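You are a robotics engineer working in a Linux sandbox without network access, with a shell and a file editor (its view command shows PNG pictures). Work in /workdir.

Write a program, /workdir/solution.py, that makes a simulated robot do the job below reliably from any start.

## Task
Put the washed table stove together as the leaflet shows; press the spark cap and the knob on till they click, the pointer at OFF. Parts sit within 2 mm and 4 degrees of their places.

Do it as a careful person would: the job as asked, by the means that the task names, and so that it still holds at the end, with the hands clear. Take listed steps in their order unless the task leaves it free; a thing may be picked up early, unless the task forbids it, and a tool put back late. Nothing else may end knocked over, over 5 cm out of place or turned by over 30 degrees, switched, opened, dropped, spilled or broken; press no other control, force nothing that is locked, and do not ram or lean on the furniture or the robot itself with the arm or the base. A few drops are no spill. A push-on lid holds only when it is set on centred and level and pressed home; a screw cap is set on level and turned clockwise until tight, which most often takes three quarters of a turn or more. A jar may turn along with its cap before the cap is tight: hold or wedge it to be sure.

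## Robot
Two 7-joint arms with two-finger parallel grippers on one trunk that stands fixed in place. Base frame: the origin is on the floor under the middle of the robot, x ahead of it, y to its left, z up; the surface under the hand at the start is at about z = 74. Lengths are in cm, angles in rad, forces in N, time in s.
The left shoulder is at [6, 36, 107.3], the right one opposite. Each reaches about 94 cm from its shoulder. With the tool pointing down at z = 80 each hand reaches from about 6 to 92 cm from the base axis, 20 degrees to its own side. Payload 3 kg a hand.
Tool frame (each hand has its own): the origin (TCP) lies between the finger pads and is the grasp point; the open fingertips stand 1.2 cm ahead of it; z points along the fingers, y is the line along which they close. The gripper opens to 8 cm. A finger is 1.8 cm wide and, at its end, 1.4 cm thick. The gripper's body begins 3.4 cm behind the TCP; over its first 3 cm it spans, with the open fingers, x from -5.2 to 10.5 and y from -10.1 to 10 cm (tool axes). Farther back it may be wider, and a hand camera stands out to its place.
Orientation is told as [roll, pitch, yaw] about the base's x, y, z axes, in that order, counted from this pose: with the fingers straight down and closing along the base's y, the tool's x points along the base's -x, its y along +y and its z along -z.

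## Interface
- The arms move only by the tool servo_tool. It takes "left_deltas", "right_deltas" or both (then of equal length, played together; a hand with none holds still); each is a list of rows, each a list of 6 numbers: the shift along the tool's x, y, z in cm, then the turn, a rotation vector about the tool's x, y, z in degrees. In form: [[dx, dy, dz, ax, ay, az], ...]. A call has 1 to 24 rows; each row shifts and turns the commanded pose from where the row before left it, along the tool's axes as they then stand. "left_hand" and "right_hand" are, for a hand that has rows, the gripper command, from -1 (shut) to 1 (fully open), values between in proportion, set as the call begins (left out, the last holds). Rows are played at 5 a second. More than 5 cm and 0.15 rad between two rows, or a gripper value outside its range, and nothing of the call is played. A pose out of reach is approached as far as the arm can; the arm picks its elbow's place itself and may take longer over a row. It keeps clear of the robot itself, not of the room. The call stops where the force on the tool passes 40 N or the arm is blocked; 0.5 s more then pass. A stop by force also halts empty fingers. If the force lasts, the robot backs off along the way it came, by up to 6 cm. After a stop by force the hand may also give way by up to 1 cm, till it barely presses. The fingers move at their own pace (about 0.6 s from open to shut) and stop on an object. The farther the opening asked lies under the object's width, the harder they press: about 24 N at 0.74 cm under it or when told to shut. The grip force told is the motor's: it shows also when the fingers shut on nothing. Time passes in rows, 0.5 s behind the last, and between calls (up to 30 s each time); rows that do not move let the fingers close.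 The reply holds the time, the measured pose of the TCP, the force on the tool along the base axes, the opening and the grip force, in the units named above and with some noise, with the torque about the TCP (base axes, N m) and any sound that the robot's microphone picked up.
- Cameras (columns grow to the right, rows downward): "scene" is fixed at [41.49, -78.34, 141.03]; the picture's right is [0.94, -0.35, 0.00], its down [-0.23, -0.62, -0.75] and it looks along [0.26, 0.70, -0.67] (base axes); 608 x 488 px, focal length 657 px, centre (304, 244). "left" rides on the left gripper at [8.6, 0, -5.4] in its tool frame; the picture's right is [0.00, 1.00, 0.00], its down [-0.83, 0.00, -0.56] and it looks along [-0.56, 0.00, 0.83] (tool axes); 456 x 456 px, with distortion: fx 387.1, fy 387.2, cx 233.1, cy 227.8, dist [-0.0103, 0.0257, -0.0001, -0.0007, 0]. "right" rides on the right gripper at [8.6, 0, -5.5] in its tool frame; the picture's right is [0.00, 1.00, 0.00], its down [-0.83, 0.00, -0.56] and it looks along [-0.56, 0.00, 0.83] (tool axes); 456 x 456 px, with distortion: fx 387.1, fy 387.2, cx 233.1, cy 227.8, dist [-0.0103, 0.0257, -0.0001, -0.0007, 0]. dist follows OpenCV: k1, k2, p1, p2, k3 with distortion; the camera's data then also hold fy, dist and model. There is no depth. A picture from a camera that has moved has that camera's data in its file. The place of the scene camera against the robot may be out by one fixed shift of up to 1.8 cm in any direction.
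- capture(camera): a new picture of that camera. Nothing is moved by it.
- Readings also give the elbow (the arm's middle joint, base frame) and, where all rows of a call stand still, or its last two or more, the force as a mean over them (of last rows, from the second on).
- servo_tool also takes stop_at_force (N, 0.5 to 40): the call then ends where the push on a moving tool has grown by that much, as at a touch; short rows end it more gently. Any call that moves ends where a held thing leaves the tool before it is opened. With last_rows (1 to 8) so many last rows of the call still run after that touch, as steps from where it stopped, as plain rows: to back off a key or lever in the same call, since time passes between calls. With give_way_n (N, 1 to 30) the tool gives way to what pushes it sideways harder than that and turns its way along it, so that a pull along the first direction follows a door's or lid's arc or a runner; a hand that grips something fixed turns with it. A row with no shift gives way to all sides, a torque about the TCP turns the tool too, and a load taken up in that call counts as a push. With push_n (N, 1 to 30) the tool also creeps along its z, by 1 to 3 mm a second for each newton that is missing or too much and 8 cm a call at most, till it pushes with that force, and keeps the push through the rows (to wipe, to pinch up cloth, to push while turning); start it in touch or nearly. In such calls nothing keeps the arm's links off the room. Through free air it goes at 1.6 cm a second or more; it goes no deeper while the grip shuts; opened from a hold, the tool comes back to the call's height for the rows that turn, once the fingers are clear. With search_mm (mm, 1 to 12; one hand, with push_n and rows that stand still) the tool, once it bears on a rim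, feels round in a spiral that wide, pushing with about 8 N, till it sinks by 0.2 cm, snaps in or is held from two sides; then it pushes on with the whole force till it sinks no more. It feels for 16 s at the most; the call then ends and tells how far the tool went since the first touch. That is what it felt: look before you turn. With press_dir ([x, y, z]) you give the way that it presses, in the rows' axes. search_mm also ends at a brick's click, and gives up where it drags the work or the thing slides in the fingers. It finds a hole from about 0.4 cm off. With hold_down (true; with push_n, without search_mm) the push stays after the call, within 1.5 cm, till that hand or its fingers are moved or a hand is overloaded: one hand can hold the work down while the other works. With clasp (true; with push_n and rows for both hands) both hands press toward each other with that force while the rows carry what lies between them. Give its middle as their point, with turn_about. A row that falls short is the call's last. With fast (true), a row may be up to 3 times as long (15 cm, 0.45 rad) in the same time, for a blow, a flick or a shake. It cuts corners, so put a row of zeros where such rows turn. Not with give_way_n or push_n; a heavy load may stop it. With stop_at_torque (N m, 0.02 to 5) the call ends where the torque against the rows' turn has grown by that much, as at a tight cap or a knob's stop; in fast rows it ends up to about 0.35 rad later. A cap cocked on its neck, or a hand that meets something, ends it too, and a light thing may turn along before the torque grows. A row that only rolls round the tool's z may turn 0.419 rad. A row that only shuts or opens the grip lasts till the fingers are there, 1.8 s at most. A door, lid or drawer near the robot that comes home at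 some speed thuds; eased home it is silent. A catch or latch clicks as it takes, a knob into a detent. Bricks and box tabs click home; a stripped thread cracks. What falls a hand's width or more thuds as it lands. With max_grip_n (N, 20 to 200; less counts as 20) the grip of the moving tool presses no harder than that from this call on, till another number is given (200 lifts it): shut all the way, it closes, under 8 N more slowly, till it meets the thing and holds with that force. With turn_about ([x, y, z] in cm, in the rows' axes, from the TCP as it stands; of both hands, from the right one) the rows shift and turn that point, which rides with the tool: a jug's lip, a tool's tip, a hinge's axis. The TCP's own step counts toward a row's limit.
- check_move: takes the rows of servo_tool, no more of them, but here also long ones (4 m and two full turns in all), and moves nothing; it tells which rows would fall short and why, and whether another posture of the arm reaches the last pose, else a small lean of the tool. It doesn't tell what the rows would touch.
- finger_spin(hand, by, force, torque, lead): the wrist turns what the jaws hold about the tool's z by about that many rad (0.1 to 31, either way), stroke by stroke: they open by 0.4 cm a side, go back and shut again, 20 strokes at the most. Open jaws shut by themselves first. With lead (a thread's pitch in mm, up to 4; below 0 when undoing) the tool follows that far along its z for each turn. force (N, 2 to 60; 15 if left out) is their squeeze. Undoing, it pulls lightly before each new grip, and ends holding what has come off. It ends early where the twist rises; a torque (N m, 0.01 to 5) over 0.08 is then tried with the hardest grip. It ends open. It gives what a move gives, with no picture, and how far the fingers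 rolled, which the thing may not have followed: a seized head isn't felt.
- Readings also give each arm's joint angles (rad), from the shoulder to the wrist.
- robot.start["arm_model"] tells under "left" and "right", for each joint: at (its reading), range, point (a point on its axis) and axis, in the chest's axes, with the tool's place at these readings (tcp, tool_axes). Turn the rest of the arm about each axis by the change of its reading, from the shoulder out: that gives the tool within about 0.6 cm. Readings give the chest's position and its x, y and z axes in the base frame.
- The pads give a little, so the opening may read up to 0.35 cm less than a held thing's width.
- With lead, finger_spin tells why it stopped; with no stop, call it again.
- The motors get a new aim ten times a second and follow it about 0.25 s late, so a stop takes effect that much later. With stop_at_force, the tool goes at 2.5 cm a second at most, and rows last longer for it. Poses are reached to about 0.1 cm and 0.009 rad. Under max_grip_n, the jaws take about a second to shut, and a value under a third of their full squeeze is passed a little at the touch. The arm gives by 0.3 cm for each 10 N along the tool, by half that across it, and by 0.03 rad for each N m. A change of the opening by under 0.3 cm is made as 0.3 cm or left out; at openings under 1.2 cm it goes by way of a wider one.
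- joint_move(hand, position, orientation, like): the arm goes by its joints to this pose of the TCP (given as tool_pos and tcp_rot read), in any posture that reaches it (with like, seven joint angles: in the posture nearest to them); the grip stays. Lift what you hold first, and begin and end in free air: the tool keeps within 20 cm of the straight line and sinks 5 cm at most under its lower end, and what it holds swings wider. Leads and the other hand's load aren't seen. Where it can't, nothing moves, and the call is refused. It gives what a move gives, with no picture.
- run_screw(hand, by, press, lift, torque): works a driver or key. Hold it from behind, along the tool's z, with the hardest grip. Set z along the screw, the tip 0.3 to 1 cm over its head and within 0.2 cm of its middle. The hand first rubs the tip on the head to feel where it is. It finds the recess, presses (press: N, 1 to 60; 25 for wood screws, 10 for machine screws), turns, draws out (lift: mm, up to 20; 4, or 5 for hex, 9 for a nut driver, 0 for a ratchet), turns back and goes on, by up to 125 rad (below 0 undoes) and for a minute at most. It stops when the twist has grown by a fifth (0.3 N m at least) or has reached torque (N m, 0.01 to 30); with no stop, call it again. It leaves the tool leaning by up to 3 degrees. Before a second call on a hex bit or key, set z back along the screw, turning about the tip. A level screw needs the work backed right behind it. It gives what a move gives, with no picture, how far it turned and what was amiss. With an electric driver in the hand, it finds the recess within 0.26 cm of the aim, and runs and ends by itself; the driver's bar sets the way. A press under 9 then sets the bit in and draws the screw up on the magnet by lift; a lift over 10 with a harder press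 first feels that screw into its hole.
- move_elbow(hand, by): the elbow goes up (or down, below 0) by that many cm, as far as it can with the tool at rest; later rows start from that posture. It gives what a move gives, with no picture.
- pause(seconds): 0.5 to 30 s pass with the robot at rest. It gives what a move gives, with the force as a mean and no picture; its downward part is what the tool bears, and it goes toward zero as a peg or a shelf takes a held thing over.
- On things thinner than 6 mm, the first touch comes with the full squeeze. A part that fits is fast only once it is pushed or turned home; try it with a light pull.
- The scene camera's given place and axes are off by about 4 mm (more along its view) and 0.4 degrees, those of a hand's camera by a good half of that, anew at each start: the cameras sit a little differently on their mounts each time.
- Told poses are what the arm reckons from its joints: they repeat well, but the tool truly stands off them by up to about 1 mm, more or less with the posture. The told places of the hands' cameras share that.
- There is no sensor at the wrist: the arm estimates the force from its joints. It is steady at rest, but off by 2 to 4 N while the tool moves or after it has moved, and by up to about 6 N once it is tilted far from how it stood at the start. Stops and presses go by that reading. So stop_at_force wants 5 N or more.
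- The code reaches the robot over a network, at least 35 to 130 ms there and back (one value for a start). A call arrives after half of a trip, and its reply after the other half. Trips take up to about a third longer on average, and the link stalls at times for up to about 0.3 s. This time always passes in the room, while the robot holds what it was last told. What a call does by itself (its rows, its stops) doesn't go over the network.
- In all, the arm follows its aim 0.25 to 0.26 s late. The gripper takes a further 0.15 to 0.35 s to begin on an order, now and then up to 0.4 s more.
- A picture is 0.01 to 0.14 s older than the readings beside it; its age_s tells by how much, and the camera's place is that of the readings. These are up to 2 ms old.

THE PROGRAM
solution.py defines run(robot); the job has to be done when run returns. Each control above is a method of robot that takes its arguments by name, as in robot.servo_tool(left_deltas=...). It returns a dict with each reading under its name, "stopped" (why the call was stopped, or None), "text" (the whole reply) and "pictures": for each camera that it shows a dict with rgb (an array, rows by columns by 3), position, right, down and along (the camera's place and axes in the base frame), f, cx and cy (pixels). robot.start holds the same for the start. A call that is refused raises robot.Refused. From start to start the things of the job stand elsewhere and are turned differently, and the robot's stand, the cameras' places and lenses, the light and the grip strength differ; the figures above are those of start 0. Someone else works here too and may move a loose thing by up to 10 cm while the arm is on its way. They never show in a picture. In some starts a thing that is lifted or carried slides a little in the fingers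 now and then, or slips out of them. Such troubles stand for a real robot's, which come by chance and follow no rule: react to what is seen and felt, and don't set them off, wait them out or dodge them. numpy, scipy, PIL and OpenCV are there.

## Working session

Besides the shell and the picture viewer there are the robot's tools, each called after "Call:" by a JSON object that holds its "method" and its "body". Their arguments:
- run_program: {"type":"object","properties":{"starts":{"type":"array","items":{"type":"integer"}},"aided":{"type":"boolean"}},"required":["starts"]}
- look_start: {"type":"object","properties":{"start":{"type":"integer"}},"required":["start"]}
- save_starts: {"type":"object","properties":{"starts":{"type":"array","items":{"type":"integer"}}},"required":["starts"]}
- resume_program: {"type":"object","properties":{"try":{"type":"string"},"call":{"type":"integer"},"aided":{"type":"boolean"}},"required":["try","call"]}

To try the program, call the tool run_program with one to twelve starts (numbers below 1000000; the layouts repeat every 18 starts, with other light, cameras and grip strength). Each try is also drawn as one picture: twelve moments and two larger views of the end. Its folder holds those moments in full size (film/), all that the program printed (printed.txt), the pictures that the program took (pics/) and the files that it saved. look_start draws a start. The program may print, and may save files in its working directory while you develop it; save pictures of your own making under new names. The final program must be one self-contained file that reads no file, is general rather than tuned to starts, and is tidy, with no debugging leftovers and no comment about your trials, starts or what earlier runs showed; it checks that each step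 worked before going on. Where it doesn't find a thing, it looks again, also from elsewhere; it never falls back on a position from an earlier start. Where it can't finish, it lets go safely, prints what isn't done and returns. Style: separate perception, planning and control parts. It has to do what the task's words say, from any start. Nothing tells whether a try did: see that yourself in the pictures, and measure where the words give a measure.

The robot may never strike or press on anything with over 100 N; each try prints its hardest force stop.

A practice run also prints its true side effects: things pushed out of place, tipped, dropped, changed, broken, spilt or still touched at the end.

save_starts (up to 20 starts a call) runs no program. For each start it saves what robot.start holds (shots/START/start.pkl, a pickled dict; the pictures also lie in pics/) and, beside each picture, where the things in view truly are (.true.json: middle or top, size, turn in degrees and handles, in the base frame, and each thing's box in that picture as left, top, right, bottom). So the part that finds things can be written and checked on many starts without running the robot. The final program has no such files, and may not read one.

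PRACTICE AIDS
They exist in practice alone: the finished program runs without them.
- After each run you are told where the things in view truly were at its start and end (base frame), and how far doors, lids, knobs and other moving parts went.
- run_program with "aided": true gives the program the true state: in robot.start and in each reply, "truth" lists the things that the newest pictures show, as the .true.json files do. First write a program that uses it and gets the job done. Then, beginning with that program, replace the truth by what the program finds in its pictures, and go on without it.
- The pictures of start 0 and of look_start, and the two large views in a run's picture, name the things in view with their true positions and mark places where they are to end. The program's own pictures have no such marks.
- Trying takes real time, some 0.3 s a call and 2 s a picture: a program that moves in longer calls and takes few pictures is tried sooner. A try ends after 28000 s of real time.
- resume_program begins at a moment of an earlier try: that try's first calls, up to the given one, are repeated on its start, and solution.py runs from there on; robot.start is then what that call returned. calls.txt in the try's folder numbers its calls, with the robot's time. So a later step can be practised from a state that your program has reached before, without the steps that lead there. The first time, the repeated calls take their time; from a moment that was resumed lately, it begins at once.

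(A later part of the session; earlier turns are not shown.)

```bash
cd /workdir && sed -n 1,300p src/c_perception.py
```

```text
# ======================================================================================
# Perception
# ======================================================================================

# How far a fit may stray from its first guess: three shifts, then three turns.
SLIDING = np.array([0.5, 0.5, 0, 0, 0, 0.1])
ROLLING = np.array([0.5, 0.5, 0, 0, 0, 0.3])
LOOSE = np.array([0.5, 0.5, 0.5, 0.1, 0.1, 0.1])
BORNE_OUT = 0.4
HUES = {"red": (1, -1, 0), "brass": (0.3, 0.7, -1), "black": (-1 / 3, -1 / 3, -1 / 3)}


def camera_pose(data):
    left, _, right = np.linalg.svd(np.array([data["right"], data["down"], data["along"]], float).T)
    return pose_of(data["position"], left @ right)


def sample(image, pixels):
    """The image's values at pixel positions of any array shape."""
    flat = np.asarray(pixels, np.float32).reshape(-1, 2)
    rows = np.vstack([flat, np.zeros((512 - len(flat) % 512, 2), np.float32)]).reshape(-1, 512, 2)
    values = cv2.remap(image, rows, None, cv2.INTER_LINEAR, borderMode=cv2.BORDER_CONSTANT)
    return values.reshape(-1, *image.shape[2:])[:len(flat)].reshape(*pixels.shape[:-1], *image.shape[2:])


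def edge_field(tones, faint):
    """For each pixel, the doubled angle of the edge through it, as a vector no longer than 1."""
    gx, gy = (cv2.Scharr(tones, -1, *order, scale=1 / 16) for order in ((1, 0), (0, 1)))
    xx, yy, xy = (gx * gx).sum(2), (gy * gy).sum(2), (gx * gy).sum(2)
    return np.dstack([xx - yy, 2 * xy]) / (xx + yy + faint ** 2)[..., None]


class Picture:
    """A hand camera's picture, with the pose of the hand that took it."""

    def __init__(self, data, tool, opening, mount_error):
        self.lens = np.array([[data["f"], 0, data["cx"]], [0, data.get("fy", data["f"]), data["cy"]]])
        self.distortion = data.get("dist", np.zeros(5))
        self.tool, self.told = tool, camera_pose(data)
        self.camera = self.told @ mount_error
        levels = data["rgb"].astype(np.float32) + 25
        self.tones, self.light = (cv2.GaussianBlur(image, (0, 0), 0.7) for image in (np.log(levels), levels ** 1.5))
        self.open_view = self._beside_fingers(opening)
        self.field = edge_field(self.tones, 0.08) * self.open_view[..., None]

    def _beside_fingers(self, opening):
        mask = np.zeros(self.tones.shape[:2], np.float32)
        mask[4:-4, 4:-4] = 1
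        for side in (-1, 1):
            for levels in (((1.3, 0, 1.45), (-0.9, 0, 1.7)), ((-0.9, 0, 1.7), (-3.0, 0.8, 2.7))):
                corners = [(x, side * (opening / 2 + y), z) for z, *span in levels for y in span for x in (-1, 1)]
                hull = cv2.convexHull(self.project(carry(self.tool, corners)).astype(np.int32))
                cv2.fillConvexPoly(mask, hull, 0)
        return cv2.erode(mask, np.ones((5, 5), np.uint8))

    def within(self, frame):
        """The same picture with its poses told in another frame."""
        view = copy.copy(self)
        view.camera, view.tool = inverse(frame) @ self.camera, inverse(frame) @ self.tool
        return view

    @property
    def eye(self):
        return self.camera[:3, 3]

    def project(self, points, camera=None):
        local = carry(inverse(self.camera if camera is None else camera), points)
        depth = np.maximum(local[..., 2], 1e-3)
        x, y = np.clip(local[..., 0] / depth, -3, 3), np.clip(local[..., 1] / depth, -3, 3)
        k1, k2, p1, p2, k3 = self.distortion
        r2 = x * x + y * y
        radial = 1 + r2 * (k1 + r2 * (k2 + r2 * k3))
        return np.stack([x * radial + 2 * p1 * x * y + p2 * (r2 + 2 * x * x),
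                         y * radial + 2 * p2 * x * y + p1 * (r2 + 2 * y * y), np.ones_like(x)], -1) @ self.lens.T

    def normals(self, points, tangents):
        """Where edge points show, and the direction across the edge there."""
        pixels = self.project(points)
        along = unit(self.project(points + 0.01 * tangents) - pixels)
        return pixels, along[..., ::-1] * (1, -1)

    def shows(self, points, others=()):
        """Which of the points are in view and hidden neither by the fingers nor by the others."""
        seen = sample(self.open_view, self.project(points)) > 0.99
        for shape, pose in others:
            if seen.any():
                seen[seen] = ~shape.hides(carry(inverse(pose), points[seen]), carry(inverse(pose), self.eye))
        return seen

    def outline(self, shape, pose, others=()):
        """The shape's edge points in view and their directions, in the shape's frame."""
        points, tangents = shape.outline(carry(inverse(pose), self.eye))
        seen = self.shows(carry(pose, points), others)
        return points[seen], tangents[seen]

    def nearest_edges(self, pixels, normals, reach):
        """For each pixel, how far along its normal an edge lies, and how clear that edge is."""
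        steps = np.arange(-reach - 1, reach + 1.01, 0.5)
        along = normals[:, ::-1] * (1, -1)
        profile = sum(sample(self.light, (pixels + aside * along)[:, None] + steps[:, None] * normals[:, None])
                      for aside in (-1, 0, 1))
        profile /= 1.5 * profile.mean(1, keepdims=True) + 1
        slope = np.linalg.norm(profile[:, 2:] - profile[:, :-2], axis=-1)
        before, middle, after, steps = slope[:, :-2], slope[:, 1:-1], slope[:, 2:], steps[2:-2]
        merit = (middle >= before) * (middle > after) * np.sqrt(middle) * np.exp(-1.4 * (steps / reach) ** 2)
        best = np.arange(len(pixels)), merit.argmax(1)
        bend = np.minimum(before[best] - 2 * middle[best] + after[best], -1e-6)
        offsets = steps[best[1]] + np.clip(0.25 * (before[best] - after[best]) / bend, -0.25, 0.25)
        return offsets, np.clip((middle[best] - 0.025) / 0.075, 0, 1) * (merit[best] > 0)


@dataclass
class Fit:
    pose: np.ndarray
    backing: float  # the share of the shape's edges in view that the pictures bear out
    count: int      # how many edge points were in view


def agreement(shape, poses, pictures, others=()):
    """How well the pictures' edges run along the shape's at each pose; the first decides what is in view."""
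    poses, total, count = np.array(poses), np.zeros(len(poses)), 0
    for picture in pictures:
        points, tangents = picture.outline(shape, poses[0], others)
        count += len(points)
        for first in range(0, len(poses) if len(points) else 0, 64):
            batch = poses[first:first + 64]
            turns = batch[:, :3, :3].transpose(0, 2, 1)
            pixels, normals = picture.normals(points @ turns + batch[:, None, :3, 3], tangents @ turns)
            field, nx, ny = sample(picture.field, pixels), normals[..., 0], normals[..., 1]
            total[first:first + 64] += (field[..., 0] * (nx * nx - ny * ny) + field[..., 1] * 2 * nx * ny).sum(1)
    return total / max(count, 1)


def edge_matches(shape, pose, pictures, others, reach):
    """Yields, picture by picture, edge points of the shape and the picture's edges nearest to them."""
    for picture in pictures:
        points, tangents = picture.outline(shape, pose, others)
        if len(points):
            pixels, normals = picture.normals(carry(pose, points), tangents @ pose[:3, :3].T)
            yield (picture, points, pixels, normals, *picture.nearest_edges(pixels, normals, reach))


def judge(shape, pose, pictures, others=()):
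    votes = [np.zeros(0)]
    for picture, _, pixels, normals, offsets, clarity in edge_matches(shape, pose, pictures, others, 3):
        field = unit(sample(picture.field, pixels + offsets[:, None] * normals))
        aligned = field[:, 0] * (normals[:, 0] ** 2 - normals[:, 1] ** 2) + field[:, 1] * 2 * normals.prod(1)
        votes.append(np.sqrt(clarity) * np.clip(2 * aligned - 0.8, 0, 1) / (1 + offsets ** 4))
    votes = np.concatenate(votes)
    return Fit(pose, votes.sum() / max(len(votes), 20), len(votes))


def fit(shape, guess, pictures, freedom, others=(), reaches=(4, 3, 2, 1.5), mount_freedom=np.zeros(6)):
    """Moves the shape onto the pictures' edges. With mount_freedom, the pictures' cameras move too."""
    spread = np.concatenate([freedom, mount_freedom])
    free, state = np.flatnonzero(spread), np.zeros(12)
    cameras = {picture: picture.camera for picture in pictures}

    def misses(trial):
        pose, mount = nudged(guess, trial[:6]), pose_of(trial[6:9], trial[9:])
        gaps = [((picture.project(carry(pose, points), cameras[picture] @ mount) - pixels) * normals).sum(1) - offsets
                for picture, points, pixels, normals, offsets, _ in matches]
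        return np.concatenate(gaps)

    for reach in reaches:
        matches = list(edge_matches(shape, nudged(guess, state[:6]), pictures, others, reach))
        if not matches:
            break
        clarity = np.concatenate([match[-1] for match in matches])
        for _ in range(2):
            gaps = misses(state)
            slopes = np.stack([(misses(state + 1e-5 * np.eye(12)[i]) - gaps) / 1e-5 for i in free], 1)
            weighted = slopes.T * clarity / (1 + (gaps / (0.3 * reach)) ** 2)
            stiffness = 1 / spread[free] ** 2
            state[free] -= np.linalg.solve(weighted @ slopes + np.diag(stiffness),
                                           weighted @ gaps + stiffness * state[free])
        for picture in pictures:
            picture.camera = cameras[picture] @ pose_of(state[6:9], state[9:])
    return judge(shape, nudged(guess, state[:6]), pictures, others)


def offsets_within(*spans):
    """A grid of pose changes, the null change first; each span is a half range and a step, or None."""
    axes = [np.arange(-span[0], span[0] + 1e-6, span[1]) if span else [0] for span in spans]
    return np.array([[0] * 6, *itertools.product(*axes, *[[0]] * (6 - len(spans)))], float)


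def locate(shape, guess, pictures, changes, freedom, others=(), tries=3):
    """The best fit among those begun at the guess and at the most promising changes of it."""
    poses = [nudged(guess, change) for change in changes]
    scores, fits = agreement(shape, poses, pictures, others), []
    best = 0
    for _ in range(min(tries, len(poses))):
        fits.append(fit(shape, poses[best], pictures, freedom, others))
        near = np.linalg.norm((changes - changes[best]) * (1, 1, 1, 5, 5, 5), axis=1) < 0.25
        scores[near] = -1
        best = scores.argmax()
    return max(fits, key=lambda found: found.backing)


def calibrate(pictures, guess):
    """The stove's fit and the error in the camera's told place on the hand, from several views."""
    spread = np.array([0.5, 0.5, 0.02, 0.001, 0.001, 0.03, 0.25, 0.25, 0.4, 0.005, 0.005, 0.004])
    marks = np.array([(*place, 0.5) for place in (*SOCKETS, SPINDLE, SPARK_STEM, (0, 0))])
    sightings = []
    for picture in pictures:
        changes = offsets_within((1.35, 0.135), (1.35, 0.135), (1.2, 0.3))
        seen = locate(STOVE, guess, [picture], changes, LOOSE * (1, 1, 1, 0.1, 0.1, 0.3), tries=4)
        shown = picture.shows(carry(seen.pose, marks))
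        sightings.append((picture, marks[shown], picture.project(carry(seen.pose, marks[shown]))))

    def misses(state):
        pose, mount = nudged(guess, state[:6]), pose_of(state[6:9], state[9:])
        gaps = [picture.project(carry(pose, points), picture.camera @ mount) - pixels
                for picture, points, pixels in sightings]
        return np.concatenate([np.concatenate(gaps).ravel(), state / spread])

    state = least_squares(misses, np.zeros(12), loss="soft_l1", x_scale=spread).x
    for picture in pictures:
        picture.camera = picture.camera @ pose_of(state[6:9], state[9:])
    found = fit(STOVE, nudged(guess, state[:6]), pictures, spread[:6], (), (3, 2, 1.5, 1.5), spread[6:])
    return found, inverse(pictures[0].told) @ pictures[0].camera


class Plan:
    """A picture seen from straight above, in which level circles are searched."""
    CELL = 0.125

    def __init__(self, picture, low, high):
        self.picture, self.low, self.fields = picture, np.asarray(low, float), {}
        axes = [np.arange(start, end, self.CELL) for start, end in zip(low, high)]
        self.grid = np.stack(np.meshgrid(*axes), -1)

    def circle_scores(self, radius, height):
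        """For each cell, how well a circle about it at that height is borne out."""
        level = round(height * 4) / 4
        if level not in self.fields:
            pixels = self.picture.project(np.dstack([self.grid, np.full(self.grid.shape[:2], level)]))
            seen = cv2.erode(sample(self.picture.open_view, pixels), np.ones((3, 3), np.uint8))
            self.fields[level] = edge_field(sample(self.picture.tones, pixels), 0.06) * seen[..., None]
        size = int(radius / self.CELL) + 3
        y, x = np.mgrid[-size:size + 1, -size:size + 1]
        ring = np.exp(-0.5 * ((np.hypot(x, y) - radius / self.CELL) / 0.8) ** 2)
        kernels = ring / ring.sum() * np.array([np.cos(2 * np.arctan2(y, x)), np.sin(2 * np.arctan2(y, x))])
        return sum(cv2.filter2D(self.fields[level][..., i], -1, kernels[i], borderType=cv2.BORDER_CONSTANT)
                   for i in range(2))

    def blob_scores(self, hue, radius, height):
        """For each cell, how much more of the hue lies within the radius than on most sides of it."""
        pixels = self.picture.project(np.dstack([self.grid, np.full(self.grid.shape[:2], height)]))
        seen, amount = sample(self.picture.open_view, pixels), sample(self.picture.tones @ np.float32(hue), pixels)
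        amount, weight = (cv2.GaussianBlur(image, (0, 0), 0.45 * radius / self.CELL) for image in (amount * seen, seen))
        amount /= weight + 1e-3
        steps = np.round(circle(1.8 * radius / self.CELL, 0, 8)[:, :2]).astype(int)
        around = np.sort([np.roll(np.where(weight > 0.2, amount, np.inf), step, (0, 1)) for step in steps], axis=0)
        return np.maximum(amount - around[4], 0) * seen

    def peaks(self, scores, count, least):
        """The places and scores of the highest local maxima."""
        rows, columns = np.nonzero((scores >= cv2.dilate(scores, np.ones((9, 9), np.uint8))) & (scores > least))
        order = np.argsort(-scores[rows, columns])[:count]
        return [(self.grid[rows[i], columns[i]], scores[rows[i], columns[i]]) for i in order]


def ground_in_view(picture, height, distance=62):
    """The corners of the level area that the picture shows from near enough."""
    across = np.linspace(-0.6, 0.6, 9)
    rays = unit(np.array([(u, v, 1) for u in across for v in across])) @ picture.camera[:3, :3].T
    lengths = np.minimum((picture.eye[2] - height) / np.maximum(-rays[:, 2], 1e-3), distance)
    ends = picture.eye[:2] + rays[:, :2] * lengths[:, None]
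    return ends.min(0) - 1, ends.max(0) + 1


def find_stove(pictures, plate):
    """The stove, known by the square of its sockets; its controls face the robot."""
    guesses = []
    for picture in pictures:
        plan = Plan(picture, *ground_in_view(picture, plate))
        sockets = plan.circle_scores(0.9, plate + 0.25) + plan.circle_scores(0.55, plate + 0.25)
        places = [place for place, _ in plan.peaks(sockets, 14, 0.5)]
        for first, second in itertools.permutations(places, 2):
            side = second - first
            if abs(np.linalg.norm(side) - 11) < 0.6:
                middle = (first + second + side[::-1] * (-1, 1)) / 2
                guesses.append(pose_of((*middle, plate), (0, 0, wrapped(np.arctan2(side[1], side[0]), np.pi / 2))))
    guesses.sort(key=lambda guess: -agreement(STOVE, [guess], pictures)[0])
    fits = [fit(STOVE, guess, [picture], SLIDING + (0, 0, 0.5, 0, 0, 0))
            for guess in guesses[:6] for picture in pictures]
    return max(fits, key=lambda found: found.backing * min(found.count, 250), default=None)


def find_leaflet(pictures, stove):
    """The leaflet, known by the lines between its panels; it stands behind the stove."""
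    guess = stove @ pose_of((16, 0, -PLATE_HEIGHT))
    changes = offsets_within((7, 0.35), (21, 0.35))
    for _ in range(2):
        poses = [nudged(guess, change) for change in changes]
        guess = poses[agreement(LEAFLET, poses, pictures).argmax()]
```

```bash
cd /workdir && sed -n 301,580p src/c_perception.py
```

```text
        changes = offsets_within((0.9, 0.15), (0.6, 0.15), None, None, None, (0.09, 0.01))
    return judge(LEAFLET, guess, pictures)


def find_far_edge(pictures, leaflet, others):
    """The x at which the worktop ends, or at least the one up to which the leaflet stands on it."""
    poses = [pose_of(leaflet[:3, 3] + (LEAFLET_DEPTH + x, 0, 0)) for x in np.arange(-0.5, 6, 0.1)]
    scores = agreement(FAR_EDGE, poses, pictures, others)
    note("edge", poses[scores.argmax()][0, 3], scores.max())
    return poses[scores.argmax() if scores.max() > 0.15 else 0][0, 3]


def colour_fits(part, pose, picture, others):
    """Whether the picture has the part's colour where the part would show, compared with what lies around it."""
    own, around = carry(pose, part.shape.skin), circle(part.radius + 1.2, 0, 32) + part.middle(pose)
    own, around = (sample(picture.tones, picture.project(points[picture.shows(points, [(part.shape, pose), *hiding])]))
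                   for points, hiding in ((own, others), (around, ())))
    if min(len(own), len(around)) < 6:
        return False
    red, green, blue = own.T
    colour = ("brass" if np.median(green - blue) > 0.24 else
              "red" if np.median(red - green) > 0.24 else
              "blue" if np.median(blue - red) > 0.22 else "plain")
    if part.colour == "black":
        return colour in ("plain", "blue") and np.percentile(around, 75) - np.percentile(own, 35) > 0.42
    return colour == part.colour or part.colour == "chrome" or (part.colour == "grey" and colour in ("plain", "blue"))


def pointer_of(pose, picture):
    """The knob's pose turned so that its x axis runs along the white pointer, and the pointer's contrast."""
    angles = np.radians(np.arange(0, 360, 0.5))
    spokes = np.stack([circle(radius, KNOB.height, len(angles)) for radius in np.linspace(0.8, 1.65, 8)])
    light = sample(picture.tones.mean(2), picture.project(carry(pose, spokes))).mean(0)
    stripe = light - np.maximum(np.roll(light, 40), np.roll(light, -40))
    peak = np.convolve(np.tile(stripe, 3), np.hanning(25), "same")[720:1440].argmax()
    near = (peak + np.arange(-30, 31)) % 720
    weights = np.maximum(light[near] - (light[peak] - 0.6 * max(stripe[peak], 0.01)), 0)
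    angle = angles[peak] + np.radians(0.5) * (np.arange(-30, 31) @ weights) / weights.sum()
    return pose @ spin(angle), stripe[peak]


def part_freedom(part, freedom):
    return freedom * (1, 1, 1, 1, 1, part.period > 0)


def with_pointer(part, found, pictures, freedom, others):
    """The knob's fit made anew along its pointer; any other part's fit as it is."""
    if part is not KNOB or is_tipped(found.pose):
        return found
    return fit(KNOB.shape, pointer_of(found.pose, pictures[0])[0], pictures, freedom, others, (3, 2, 1.5))


def turned_right(part, pose, picture, others):
    """The pan support's pose turned so that its arms lie as in the picture; any other part's as it is."""
    if part is not SUPPORT:
        return pose
    poses = [pose @ spin(angle) for angle in np.arange(0, part.period, 0.025)]
    return poses[agreement(part.shape, poses, [picture], others).argmax()]


def identify(part, place, picture, others):
    """The fit of the part standing about there, or None if the picture shows something else."""
    guess = turned_right(part, pose_of(place), picture, others)
    if not colour_fits(part, guess, picture, others):
        return None
    found = fit(part.shape, guess, [picture], part_freedom(part, SLIDING), others, (3, 2, 1.5))
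    if part in (KNOB, DISC):
        as_knob = found if part is KNOB else fit(KNOB.shape, guess, [picture], SLIDING)
        if (pointer_of(as_knob.pose, picture)[1] > 0.25) != (part is KNOB):
            return None
    return with_pointer(part, found, [picture], SLIDING, others)


def overlap(part, pose, other, other_pose):
    return np.linalg.norm(pose[:2, 3] - other_pose[:2, 3]) < part.radius + other.radius - 1


def find_parts(parts, pictures, floor, others, known):
    """The poses of those parts that stand on a level floor, clear of the known ones."""
    claims = []
    for picture in pictures:
        plan = Plan(picture, *ground_in_view(picture, floor))
        for part in parts:
            scores = np.mean([plan.circle_scores(radius, floor + height) for radius, height in part.rims], axis=0)
            for place, _ in plan.peaks(scores, 6, 0.17):
                rim = circle(part.radius, floor + part.height / 2, 24) + (*place, 0)
                found = picture.shows(rim, others).mean() > 0.6 and identify(part, (*place, floor), picture, others)
                if found and found.backing > BORNE_OUT:
                    claims.append((part, found))
    # The plainest shapes also match pieces of the others, so they choose last.
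    claims.sort(key=lambda claim: (claim[0] is BEZEL, claim[0] is DISC, -claim[1].backing))
    poses = {}
    for part, found in claims:
        if part not in poses and not any(overlap(part, found.pose, *taken) for taken in {**known, **poses}.items()):
            poses[part] = found.pose
    return poses


@dataclass
class Surroundings:
    """The things among which a part is looked for, and the places of those that have its colour."""
    stove: np.ndarray
    things: list
    alike: list

    def is_vacant(self, place):
        return floor_at(self.stove, place) is not None and \
            all(np.linalg.norm((place - other)[:2]) > 0.9 for other in self.alike)

    def is_on_floor(self, place):
        return self.is_vacant(place) and abs(floor_at(self.stove, place) - place[2]) < 0.1

    def admits(self, part, pose, slack=0.3):
        """Whether the part could lie in that pose, neither in the air nor sunk into the table or the stove."""
        skin = carry(inverse(self.stove) @ pose, part.shape.skin)
        heights = skin[:, 2] + PLATE_HEIGHT * ~lies_in(PLATE, skin, slack)
        return -slack < heights.min() < 4.5 and self.is_vacant(pose[:3, 3])


def best_of(fits):
    return max(fits, key=lambda found: found.backing, default=None)


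def fit_near(part, guess, pictures, others, freedom, changes=np.zeros((1, 6))):
    """The part's best fit near the guess. Its colour and the knob's pointer count toward the backing."""
    if not is_tipped(guess):
        freedom = part_freedom(part, freedom)
    found = locate(part.bare_shape, guess, pictures, changes, freedom, others, 4)
    found = with_pointer(part, found, pictures, freedom, others)
    if not any(colour_fits(part, found.pose, picture, others) for picture in pictures):
        found.backing *= 0.6
    for picture in pictures:
        if part is KNOB and unit(picture.eye - part.middle(found.pose)) @ found.pose[:3, 2] > 0.35:
            found.backing += (0.12 if pointer_of(found.pose, picture)[1] > 0.25 else -0.2) / len(pictures)
    return found


def fits_askew(part, guess, pictures, around):
    """The part's fit, if there is one, however it leans and however far from the first camera it lies."""
    ray = unit(pictures[0].eye - part.middle(guess))
    poses = [shifted(guess, length * ray) for length in (0, *np.arange(-0.9, 3.1, 0.15))]
    guess = poses[agreement(part.bare_shape, poses, pictures[1:] or pictures, around.things).argmax()]
    changes = offsets_within((0.45, 0.15), (0.45, 0.15), (0.3, 0.3), (0.18, 0.09), (0.18, 0.09))
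    found = fit_near(part, guess, pictures, around.things, LOOSE, changes)
    found.backing -= 0.05  # the more freely a shape moves, the more easily it fits
    return [found] if around.admits(part, found.pose) else []


def fit_fallen(part, place, picture, others):
    """The best fit among all the ways in which the part can lie on a level floor about that place."""
    changes, fits = offsets_within(*[(0.4 + 0.6 * part.radius, 0.16)] * 2), []
    for tilt in (0, *part.tilts):
        starts = []
        for turn in YAWS[:1 if tilt in (0, np.pi) else None]:
            poses = [nudged(pose_of(place, (0, 0, turn)) @ part.lying(tilt), change) for change in changes]
            scores = agreement(part.bare_shape, poses, [picture], others)
            starts.append((scores.max(), poses[scores.argmax()]))
        starts.sort(key=lambda start: -start[0])
        fits += [fit_near(part, start, [picture], others, ROLLING) for _, start in starts[:4]]
    return best_of(fits)


def fits_on_floor(part, picture, floor, around):
    """Fits of the part at vacant places on a level floor. One that can tip over is looked for in other ways, too."""
    fits = [fit_near(part, pose, [picture], around.things, SLIDING)
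            for pose in find_parts([part], [picture], floor, around.things, {}).values()
            if around.is_on_floor(pose[:3, 3])]
    if part.tilts:
        plan, middle = Plan(picture, *ground_in_view(picture, floor)), (part.radius + part.height / 2) / 2
        scores = plan.blob_scores(HUES[part.colour], part.radius, floor + middle) if part.colour in HUES else \
            np.mean([plan.circle_scores(radius, floor + part.height - height) for radius, height in part.rims], axis=0)
        places = [np.array([*place, floor]) for place, _ in plan.peaks(scores, 30, 0.08)]
        places = [place for place in places
                  if around.is_on_floor(place) and picture.shows(place[None] + middle * UP, around.things)[0]]
        fits += [fit_fallen(part, place, picture, around.things) for place in places[:2]]
    return fits


def leaning_guesses(part, pictures, near, around):
    """The likeliest poses of a part that leans on other things, within a hand's width of that place."""
    step, size, starts = 0.14 if part.radius > 2.5 else 0.21, part.radius + 8, []
    tilts = np.vstack([circle(ring * step, 0, max(6 * ring, 1)) for ring in range(round(0.42 / step) + 1)])
    for tilt in tilts:
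        plan = Plan(pictures[0].within(pose_of(near, tilt)), (-size, -size), (size, size))
        for level in np.arange(-1.5, 5.6, 0.5):
            scores = np.mean([plan.circle_scores(radius, level + height) for radius, height in part.rims], axis=0)
            starts += [(score, pose_of(near, tilt) @ pose_of((*place, level)))
                       for place, score in plan.peaks(scores, 3, 0.12)]
    starts = [pose for _, pose in sorted(starts, key=lambda start: -start[0])
              if around.admits(part, pose, 2.2 if part is SUPPORT else 0.9)]
    guesses = []
    for pose in starts[:40 if part is SUPPORT else 500]:
        pose = turned_right(part, pose, pictures[0], around.things)
        if colour_fits(part, pose, pictures[0], around.things):
            poses = [shifted(pose, length * unit(pictures[0].eye - pose[:3, 3])) for length in (0, -0.2, 0.2)]
            guesses.append((agreement(part.bare_shape, poses, pictures, around.things).max(), pose))
    distinct = []
    for _, pose in sorted(guesses, key=lambda guess: -guess[0]):
        if not any(is_near(pose, other, 1.0, 0.25) for other in distinct):
            distinct.append(pose)
    return distinct[:4]


def find_dropped(part, pictures, near, around):
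    """The pose of a part that fell near that place, from pictures taken from several sides; or None."""
    fits = []
    for first, floor in itertools.product(pictures, floors_of(around.stove)):
        views = [first] + [picture for picture in pictures if picture is not first]
        for seen in fits_on_floor(part, first, floor, around):
            if seen.backing > 0.35:
                fits.append(fit_near(part, seen.pose, views, around.things, ROLLING))
                fits += fits_askew(part, seen.pose, views, around)
    if not any(found.backing > 0.6 for found in fits):
        for guess in leaning_guesses(part, pictures, near, around):
            fits += fits_askew(part, guess, pictures, around)
    note("dropped", part.name, " ".join(f"{part.middle(f.pose)} {tilt_of(f.pose):.2f}:{f.backing:.2f}"
                                        for f in sorted(fits, key=lambda f: -f.backing)[:3]), len(fits))
    found = best_of(fits)
    return found.pose if found and found.backing > 0.45 else None


def sight_loose(part, guess, picture, around, fallen):
    """The part's pose in a near picture, if it lies within a finger's width of the guess; else None."""
    turns = (0.06, 0.02) if part is SUPPORT else (0.15, 0.15) if is_tipped(guess) else None
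    changes = offsets_within((1.2, 0.15), (1.2, 0.15), None, None, None, turns)
    found = fit_near(part, guess, [picture], around.things, SLIDING + (0, 0, 0.04, 0, 0, 0), changes)
    note("standing", part.name, found.pose[:3, 3], heading(found.pose), found.backing, found.count)
    if fallen:
        rivals = [found] + fits_askew(part, found.pose, [picture], around)
        if part.tilts:
            place = np.array([*part.middle(guess)[:2], part.lowest(guess)])
            rivals.append(fit_fallen(part, place, picture, around.things))
        if best_of(rivals).backing > found.backing + 0.06:
            found = best_of(rivals)
            note("rival", found.pose[:3, 3], tilt_of(found.pose), found.backing)
    return found.pose if found.backing > BORNE_OUT else None


def sight_held(part, guess, picture):
    """The held part's pose in the tool's frame, or None if the picture does not show it there."""
    view = picture.within(picture.tool)
    found = fit(part.shape, guess, [view], part_freedom(part, np.array([0.1, 0.06, 0.03, 0.015, 0.02, 0.02])))
    changes = offsets_within((0.9, 0.15), None, (0.75, 0.15), None, (0.3, 0.06))
    slid = locate(part.shape, guess, [view], changes, part_freedom(part, LOOSE * (1, 0.2, 1, 0.5, 1, 0.3)))
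    note("held", part.name, found.pose[:3, 3], turn_between(guess, found.pose), found.backing, found.count,
         "slid", slid.pose[:3, 3], turn_between(guess, slid.pose), slid.backing)
    if slid.backing > found.backing + 0.07:
        found = slid
    return found.pose if found.backing > 0.3 else None


def sight_stove(view, others):
    """The stove's fit in a near picture that is told in the frame where the stove is expected."""
    return locate(STOVE, np.eye(4), [view], offsets_within((0.4, 0.1), (0.4, 0.1)),
                  np.array([0.05, 0.05, 0.02, 0, 0, 0.003]), others, tries=2)


def is_perched(part, pose):
    """Whether the part lies on its seat's rim; one that is pressed on may stand higher until then."""
    return pose[2, 3] - part.seat[2] > (part.entry - 0.15 if part.clicks else 0.28) or tilt_of(pose) > 0.06


def sight_seated(part, view, others):
    """The part's pose in the stove's frame, if it lies on or close to its seat."""
    def best_fit(changes, freedom):
        shape = DISC_TOP if part is DISC and any(other is RING.shape for other, _ in others) else part.bare_shape
        found = locate(shape, part.home, [view], changes, part_freedom(part, freedom), others, 4)
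        return with_pointer(part, found, [view], freedom, others)

    changes = offsets_within((1.0, 0.2), (1.0, 0.2), (0.6, 0.2), (0.09, 0.09), (0.09, 0.09))
    anyhow = best_fit(changes + (0, 0, 0.5, 0, 0, 0), LOOSE)
    changes = offsets_within((0.3, 0.075), (0.3, 0.075), None, None, None, (0.06, 0.02) if part.period else None)
    seated = best_fit(changes, np.array([0.2, 0.2, 0.01, 0.002, 0.002, 0.05]))
    note("seated", part.name, seated.pose[:3, 3] - part.seat, heading(seated.pose), seated.backing, seated.count,
         "anyhow", anyhow.pose[:3, 3] - part.seat, tilt_of(anyhow.pose), anyhow.backing)
    proud = is_perched(part, anyhow.pose) or anyhow.pose[2, 3] > part.seat[2] + 0.28
    found = anyhow if proud and anyhow.backing > seated.backing + 0.07 else seated
    return found.pose if found.backing > BORNE_OUT else None
```

```bash
cd /workdir && cat src/d_planning.py
```

```text
# ======================================================================================
# Planning
# ======================================================================================

FINGERS_DOWN = np.diag([-1.0, 1.0, -1.0, 1.0])
UPPER_ARM, FOREARM = 32.7, 39.3
FINGERTIP = 1.2
FINGER = 1.35
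CAMERA_PLACE, CAMERA_AXIS = np.array([8.6, 0, -5.45]), np.array([-0.56, 0, 0.83])
HAND_BOXES = np.array([
    [(-1.7, -10.2, -12.6), (1.7, 10.2, -3.4)],  # body
    [(-2.5, -6.0, -12.6), (2.5, 6.0, -3.4)],
    [(-5.2, -1.7, -12.6), (3.2, 1.7, -4.3)],
    [(2.0, -1.4, -10.5), (10.9, 1.4, -5.6)],    # camera
    [(7.0, -1.4, -6.0), (9.7, 1.4, -4.5)],
    [(-5.1, -2.2, -29.0), (5.1, 2.2, -10.0)],   # wrist
    [(-2.2, -5.1, -29.0), (2.2, 5.1, -10.0)],
    [(-4.0, -4.0, -29.0), (4.0, 4.0, -10.0)],
    [(-3.0, -9.0, -16.0), (3.0, 9.0, -10.0)],
])
LEAST_GAP = 0.45
HOVER, SEAT_HOVER = 2.8, 4.5
LEAN_LIMITS = (-0.85, 0.52)  # the hand's back and its camera meet the table beyond these
TURNING_OVER = (-1.35, 0.52)  # a flat part cannot rest on its edge, so it is let go from a little higher up
DRAWS = np.array([(-8.0, 0, 0), (-6, -5, 0), (-6, 5, 0), (0, -6, 0), (0, 6, 0), (-4, 0, 0)])


def hand_pose(position, yaw, lean=0.0, roll=0.0):
    """At yaw 0 the camera is on the robot's side; a positive lean points the fingers away from it."""
    return shifted(spin(yaw) @ pose_of(turn=(roll, -lean, 0)) @ FINGERS_DOWN, position)


def finger_boxes(opening):
    return np.array([np.sort([(-0.95, side * opening / 2, back), (0.95, side * (opening / 2 + thick), front)], 0)
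                     for side in (-1, 1)
                     for back, front, thick in ((-0.1, FINGERTIP, 1.4), (-1.4, -0.1, 1.95), (-3.4, -1.4, 2.5))])


def corners_of(boxes):
    return np.array([corner for low, high in boxes for corner in itertools.product(*zip(low, high))])


def box_gap(points, boxes):
    outside = np.maximum(np.maximum(boxes[:, None, 0] - points, points - boxes[:, None, 1]), 0)
    return np.sqrt((outside ** 2).sum(2).min(initial=100))


class Room:
    """What the hands keep clear of. The fingers, but not the hand, may touch the thing that is handled."""

    def __init__(self, floor, wall, things, handled=()):
        self.floor, self.wall, self.things = floor, wall, things
        self.points, self.handled = (
            np.vstack([np.zeros((0, 3))] + [carry(pose, shape.skin) for shape, pose in group])
            for group in (things, handled))

    def handling(self, shape, pose):
        return Room(self.floor, self.wall, self.things, [(shape, pose)])

    def points_near(self, low, high):
        return self.points[((self.points > low - 3) & (self.points < high + 3)).all(1)]

    def part_gap(self, part, pose):
        """The distance of the drum that holds the part from the other things."""
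        middle, size = pose[:3, 3], part.radius + part.height
        local = carry(inverse(pose), self.points_near(middle - size, middle + size))
        beside = np.maximum(np.hypot(local[:, 0], local[:, 1]) - part.radius, 0)
        beyond = np.maximum(np.maximum(-local[:, 2], local[:, 2] - part.height), 0)
        return np.hypot(beside, beyond).min(initial=10)

    def openness(self, place):
        """How much room a low hand has about the place; flat things take less of it."""
        x, y, z = (self.points - place).T
        return min((np.hypot(x, y) + 3 * np.maximum(3.5 - z, 0)).min(), 13)

    def gap(self, tool, opening, load=None, landing=False):
        """The hand's distance from everything. Landing fingers may come as near as they like from above."""
        fingers = finger_boxes(opening)
        hand_corners, finger_corners = carry(tool, corners_of(HAND_BOXES)), carry(tool, corners_of(fingers))
        low, high = (end(np.vstack([hand_corners, finger_corners]), axis=0) for end in (np.min, np.max))
        near = self.points_near(low, high)
        gaps = [self.wall - high[0], hand_corners[:, 2].min() - self.floor,
                box_gap(carry(inverse(tool), np.vstack([near, self.handled])), HAND_BOXES)]
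        if landing:
            near = near[near[:, 2] > finger_corners[:, 2].min()]
        else:
            gaps.append(low[2] - self.floor)
        gaps.append((2 if landing else 1) * box_gap(carry(inverse(tool), near), fingers))
        if load:
            part, in_hand = load
            gaps += [self.part_gap(part, tool @ in_hand), (tool @ in_hand)[2, 3] - self.floor]
        return min(gaps)


class Reach:
    """What one arm can do: its wrist lies behind the tool and beside its axis."""

    def __init__(self, shoulder, roll_range):
        self.shoulder, self.roll_range = shoulder, roll_range
        self.rest = hand_pose((38, 1.25 * shoulder[1], 102), 0)
        self.missed = []  # poses that it set out for and did not get to

    def bearing(self, position):
        return np.arctan2(position[1] - self.shoulder[1], position[0] - self.shoulder[0])

    def to_wrist(self, tool):
        axis = tool[:3, 2]
        way = tool[:3, 3] - 20.7 * axis - self.shoulder
        return way - 8.8 * unit(way - (way @ axis) * axis)

    def allows(self, tool, care):
        """Whether the arm spans the pose, clear of the other arm at rest, and without its wrist flipping over."""
        way = self.to_wrist(tool)
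        stretch = np.linalg.norm(way)
        from_other = carry(tool, [(0, 0, 0), (0, 0, -25)])[:, :2] - self.rest[:2, 3] * (1, -1)
        if not 22 + care < stretch < 71.6 - 0.4 * care or np.hypot(*from_other.T).min() < 23 + care:
            return False
        in_line = np.arccos((FOREARM ** 2 + stretch ** 2 - UPPER_ARM ** 2) / (2 * FOREARM * stretch)) + 0.21
        return np.arccos(tool[:3, 2] @ way / stretch) > in_line + 0.1 * care or -tool[2, 2] > np.cos(0.06)

    def attitude(self, tool):
        """The tool's tilt as a rotation vector, and its yaw as the wrist has to turn to get there."""
        upright = tool @ FINGERS_DOWN
        tilt = unit(np.cross(UP, upright[:3, 2])) * tilt_of(upright)
        middle = self.bearing(tool[:3, 3]) + np.mean(self.roll_range)
        return tilt, middle + wrapped(heading(pose_of(turn=-tilt) @ upright) - middle)

    def effort(self, tool):
        """How awkward the pose is; infinite if it is out of reach."""
        tilt, yaw = self.attitude(tool)
        roll, stretch = yaw - self.bearing(tool[:3, 3]), np.linalg.norm(self.to_wrist(tool))
        if not self.allows(tool, 1) or not self.roll_range[0] + 0.2 < roll < self.roll_range[1] - 0.2:
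            return np.inf
        return 0.25 * (abs(roll) + abs(yaw)) + 14 * np.linalg.norm(tilt) + 0.03 * stretch + 0.4 * max(stretch - 68, 0) \
            + 10 * sum(is_near(tool, pose, 8, 0.4) for pose in self.missed)

    def steps(self, start, end, stride, turn=0.135):
        """Poses at even steps from after the start up to the end."""
        (tilt, yaw), (end_tilt, end_yaw) = self.attitude(start), self.attitude(end)
        shift = end[:3, 3] - start[:3, 3]
        angle = np.hypot(end_yaw - yaw, np.linalg.norm(end_tilt - tilt)) * (1 + 0.3 * np.linalg.norm(end_tilt - tilt))
        count = int(max(np.linalg.norm(shift) / stride, angle / turn)) + 1
        return [shifted(pose_of(turn=tilt + share * (end_tilt - tilt)) @ hand_pose(0, yaw + share * (end_yaw - yaw)),
                        start[:3, 3] + share * shift) for share in np.arange(1, count + 1) / count]


def easiest(options, penalty):
    """Of options given as (effort, choice), the one with the least effort plus penalty, and that sum."""
    best, least = None, np.inf
    for effort, choice in sorted(options, key=lambda option: option[0]):
        if effort >= least:
            break
        total = effort + penalty(choice)
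        if total < least:
            best, least = choice, total
    return best, least


def crowding(room, tool, opening, rise):
    """A penalty for coming down onto the pose close to other things; infinite if the hand does not fit."""
    gap = room.gap(tool, opening, landing=True)
    for height in (rise / 2, rise):
        if gap > LEAST_GAP:
            gap = min(gap, room.gap(raised(tool, height), opening, landing=True))
    return np.inf if gap < LEAST_GAP else 3 * max(1 / gap - 0.5, 0)


def plan_view(reach, room, target, distance, attitudes, load=None):
    """A pose from which the camera looks at the target, at the first attitude that is free."""
    for attitude in attitudes:
        tool = hand_pose(0, *attitude)
        eye = target - distance * tool[:3, :3] @ CAMERA_AXIS
        tool = shifted(tool, eye - tool[:3, :3] @ CAMERA_PLACE)
        if np.isfinite(reach.effort(tool)) and room.gap(tool, 8, load) > 2.5:
            return tool
    return None


def fingertip_depth(lean):
    """How far under the TCP the fingertips reach."""
    return FINGERTIP * np.cos(lean) + 0.9 * abs(np.sin(lean))


def hover_height(part):
    return max(part.height - part.grip.tip, 0) + HOVER


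def grasp_on(part, turn, lean, flank, rise):
    """The tool's pose in the part's frame."""
    return spin(turn) @ hand_pose((0, flank * part.grip.offset, part.grip.tip + rise + fingertip_depth(lean)), 0, lean)


def plan_setting(reach, room, part, in_hand, place):
    """The tool's pose for setting the held part down at a place, and the effort of it."""
    room = room.handling(part.shape, place)
    tools = [place @ spin(turn) @ inverse(in_hand) for turn in np.arange(0, 6.2, part.period or YAWS[1])]
    return easiest([(reach.effort(tool), tool) for tool in tools],
                   lambda tool: crowding(room, tool, max(part.grip.free, part.grip.width), SEAT_HOVER))


def lined_up(tool, in_hand, place, period):
    """The tool's pose, turned as little as may be, that brings the held part exactly to the place."""
    turn = heading(inverse(place) @ tool @ in_hand)
    return place @ spin(turn - wrapped(turn, period) if period else turn) @ inverse(in_hand)


def plan_grasp(reaches, room, part, pose, place):
    """The arm and the grasp with which the part can be taken where it is and set down at the place."""
    turns = np.pi / 4 + np.arange(4) * np.pi / 2 if part is SUPPORT else YAWS
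    leans = (0, 0.12, -0.12, 0.24, -0.24, 0.36) if part.grip.leans else (0,)
    flanks = (1, -1) if part.grip.offset else (1,)
    rises = (0, part.height - part.grip.tip - 0.45) if part.tilts else (0,)
    grasps = [(grasp_on(part, *choice), choice[-1]) for choice in itertools.product(turns, leans, flanks, rises)]
    around = room.handling(part.shape, pose)

    def penalty(choice):
        side, grasp = choice
        taking = crowding(around, pose @ grasp, max(part.grip.ready, part.grip.width), hover_height(part))
        if not np.isfinite(taking):
            return taking
        return taking + 1.5 * plan_setting(reaches[side], room, part, inverse(grasp), place)[1] - 1.5

    return easiest([(reaches[side].effort(pose @ grasp) + 1.5 + 30 * rise, (side, grasp))
                    for side in reaches for grasp, rise in grasps], penalty)[0]


def righting_lean(part, in_hand):
    """The hand's lean that brings the held part as near to upright as the table allows."""
    limits = TURNING_OVER if part in (DISC, BEZEL) else LEAN_LIMITS
    return np.clip(np.arctan2(-in_hand[0, 2], -in_hand[2, 2]), *limits) * (abs(in_hand[1, 2]) < 0.6)


def plan_put_downs(reach, room, part, in_hand, places):
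    """Yields poses of the tool that set the held part down at a free one of the places, the most upright first."""
    places = sorted((place for place in places if room.part_gap(part, raised(place, 0.3)) > 0.5),
                    key=lambda place: -room.openness(place[:3, 3]))
    for lean in righting_lean(part, in_hand) * np.array([1, 0.7, 0]):
        hand = hand_pose(0, 0, lean)
        pose, back = hand @ in_hand, carry(hand, corners_of(HAND_BOXES))[:, 2].min()
        footing = pose_of((*part.middle(pose)[:2], min(part.lowest(pose), -fingertip_depth(lean) - 0.1, back - 0.5)))
        for place in places:
            tool, _ = plan_setting(reach, room, part, inverse(hand) @ footing, place)
            if tool is not None:
                yield tool


def plan_righting(reaches, room, part, pose):
    """The arm and the grasp with which a tipped part can be turned farthest back, or at least be taken away."""
    middle, options = carry(pose, (part.height + part.grip.tip) / 2 * UP), []
    lies_along = np.arctan2(pose[1, 2], pose[0, 2])
    yaws = [(yaw, 0) for yaw in YAWS] if tilt_of(pose) > 2.8 else \
        [(lies_along + quarter * np.pi / 2 + aside, aside) for quarter in range(4) for aside in (0, 0.25, -0.25)]
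    for side, (yaw, aside), lean, rise in itertools.product(reaches, yaws, np.linspace(*LEAN_LIMITS, 9), (0, 0.6)):
        tool = hand_pose(middle, yaw, lean)
        tool = raised(tool, max(part.lowest(pose) + 0.2 + fingertip_depth(lean) - middle[2], 0))
        in_hand = inverse(shifted(tool, -rise * tool[:3, 2])) @ pose
        then = righting_lean(part, in_hand)
        left_over = tilt_of(hand_pose(0, 0, then) @ in_hand)
        effort = reaches[side].effort(tool) + 12 * abs(then) + 50 * left_over + 20 * (abs(aside) + rise)
        options.append((effort, (side, inverse(in_hand))))
    around = room.handling(part.shape, pose)
    return easiest(options, lambda choice: crowding(around, pose @ choice[1], part.grip.ready, hover_height(part)))[0]


def drawing_hands():
    """Poses of the open hand, about a point that one fingertip touches while the other stays level or higher."""
    tips = np.array([(x, y, FINGERTIP) for x in (-0.9, 0.9) for y in (4.1, 5.2)])
    tilts = [(0, 0, 0)] + [turn for size in (0.3, 0.45, 0.6, 0.67, 0.75) for turn in circle(size, 0, 12)]
    for tilt, yaw, finger in itertools.product(tilts, YAWS, (-1, 1)):
        tool = pose_of(turn=tilt) @ hand_pose(0, yaw)
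        corners = carry(tool, tips * (1, finger, 1))
        if finger * tool[2, 1] < 0.02:
            yield shifted(tool, -corners[corners[:, 2] < corners[:, 2].min() + 0.12].mean(0))


def plan_draw(reaches, room, part, pose, shifts):
    """The arm, its open hand's pose and the first of the shifts by which a fingertip can draw the part aside."""
    radius, height = part.touch
    spot = part.middle(pose) + (-radius, 0, 0)
    spot[2] = carry(pose, part.shape.skin)[:, 2].max() if is_tipped(pose) else pose[2, 3] + height
    tools = [shifted(tool, spot) for tool in drawing_hands()]
    options = [(reaches[side].effort(tool), (side, tool)) for side in reaches for tool in tools]

    def penalty(choice):
        first = crowding(room, choice[1], 8, HOVER)
        return first if np.isinf(first) else first + sum(crowding(room, shifted(choice[1], share * shift), 8, HOVER)
                                                         for share in (0.5, 1))

    for shift in shifts:
        if min(room.part_gap(part, shifted(pose, share * shift)) for share in (0.25, 0.5, 0.75, 1)) > 0.3:
            choice = easiest(options, penalty)[0]
            if choice:
                return *choice, shift
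    return None


def plan_touch(reaches, nearby, room, part, pose):
    """The arm, best the one nearby, and the upright hand's pose and opening with both fingertips on the part."""
    radius, height = part.touch
    opening = max(2 * radius - FINGER, 0)
    tools = [hand_pose(carry(pose, (0, 0, height)) + FINGERTIP * UP, yaw) for yaw in YAWS]
    options = [(reaches[side].effort(tool) + (side != nearby) + 20 * radius * abs(tool[:3, 1] @ pose[:3, 2]),
                (side, tool, opening)) for side in reaches for tool in tools]
    return easiest(options, lambda choice: crowding(room, raised(choice[1], 0.1), opening, HOVER))[0]


def plan_route(reach, room, start, end, opening, load=None):
    """Waypoints that lift the hand and take it across as low as is safe, and those that bring it in from there."""
    def clear(waypoints, margin):
        return all(reach.allows(pose, 0) and room.gap(pose, opening, load) >= margin
                   for first, second in zip(waypoints, waypoints[1:])
                   for pose in reach.steps(first, second, max(2 * margin, 0.8)))

    def ways_out(pose, care):
        margin = care * min(0.8 * room.gap(pose, opening, load), 0.8)
        for back, aside in ((0, 0), (7, 0), (0, -5), (0, 5), (14, 0), (7, -7), (7, 7), (16, -7), (16, 7), (24, 0)):
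            bend = shifted(pose, (0, aside, 0))
            way = [pose] + [bend] * bool(aside) + [shifted(bend, (-back, 0, 0))] * bool(back)
            if clear(way, margin):
                yield way, margin

    for care in (1, 0.4):
        pairs = itertools.product(ways_out(start, care), list(ways_out(end, care)))
        for (out, out_margin), (back, back_margin) in sorted(pairs, key=lambda pair: len(pair[0][0] + pair[1][0])):
            for lift in (0, 1.5, 3, 5, 7, 9, 12, 16):
                level = max(out[-1][2, 3], back[-1][2, 3]) + lift
                first, last = (raised(pose, level - pose[2, 3]) for pose in (out[-1], back[-1]))
                if clear([first, last], 0.5 + 0.8 * care) and clear([out[-1], first], out_margin) \
                        and clear([back[-1], last], back_margin):
                    return out[1:] + [first, last], back[::-1]
    return None
```

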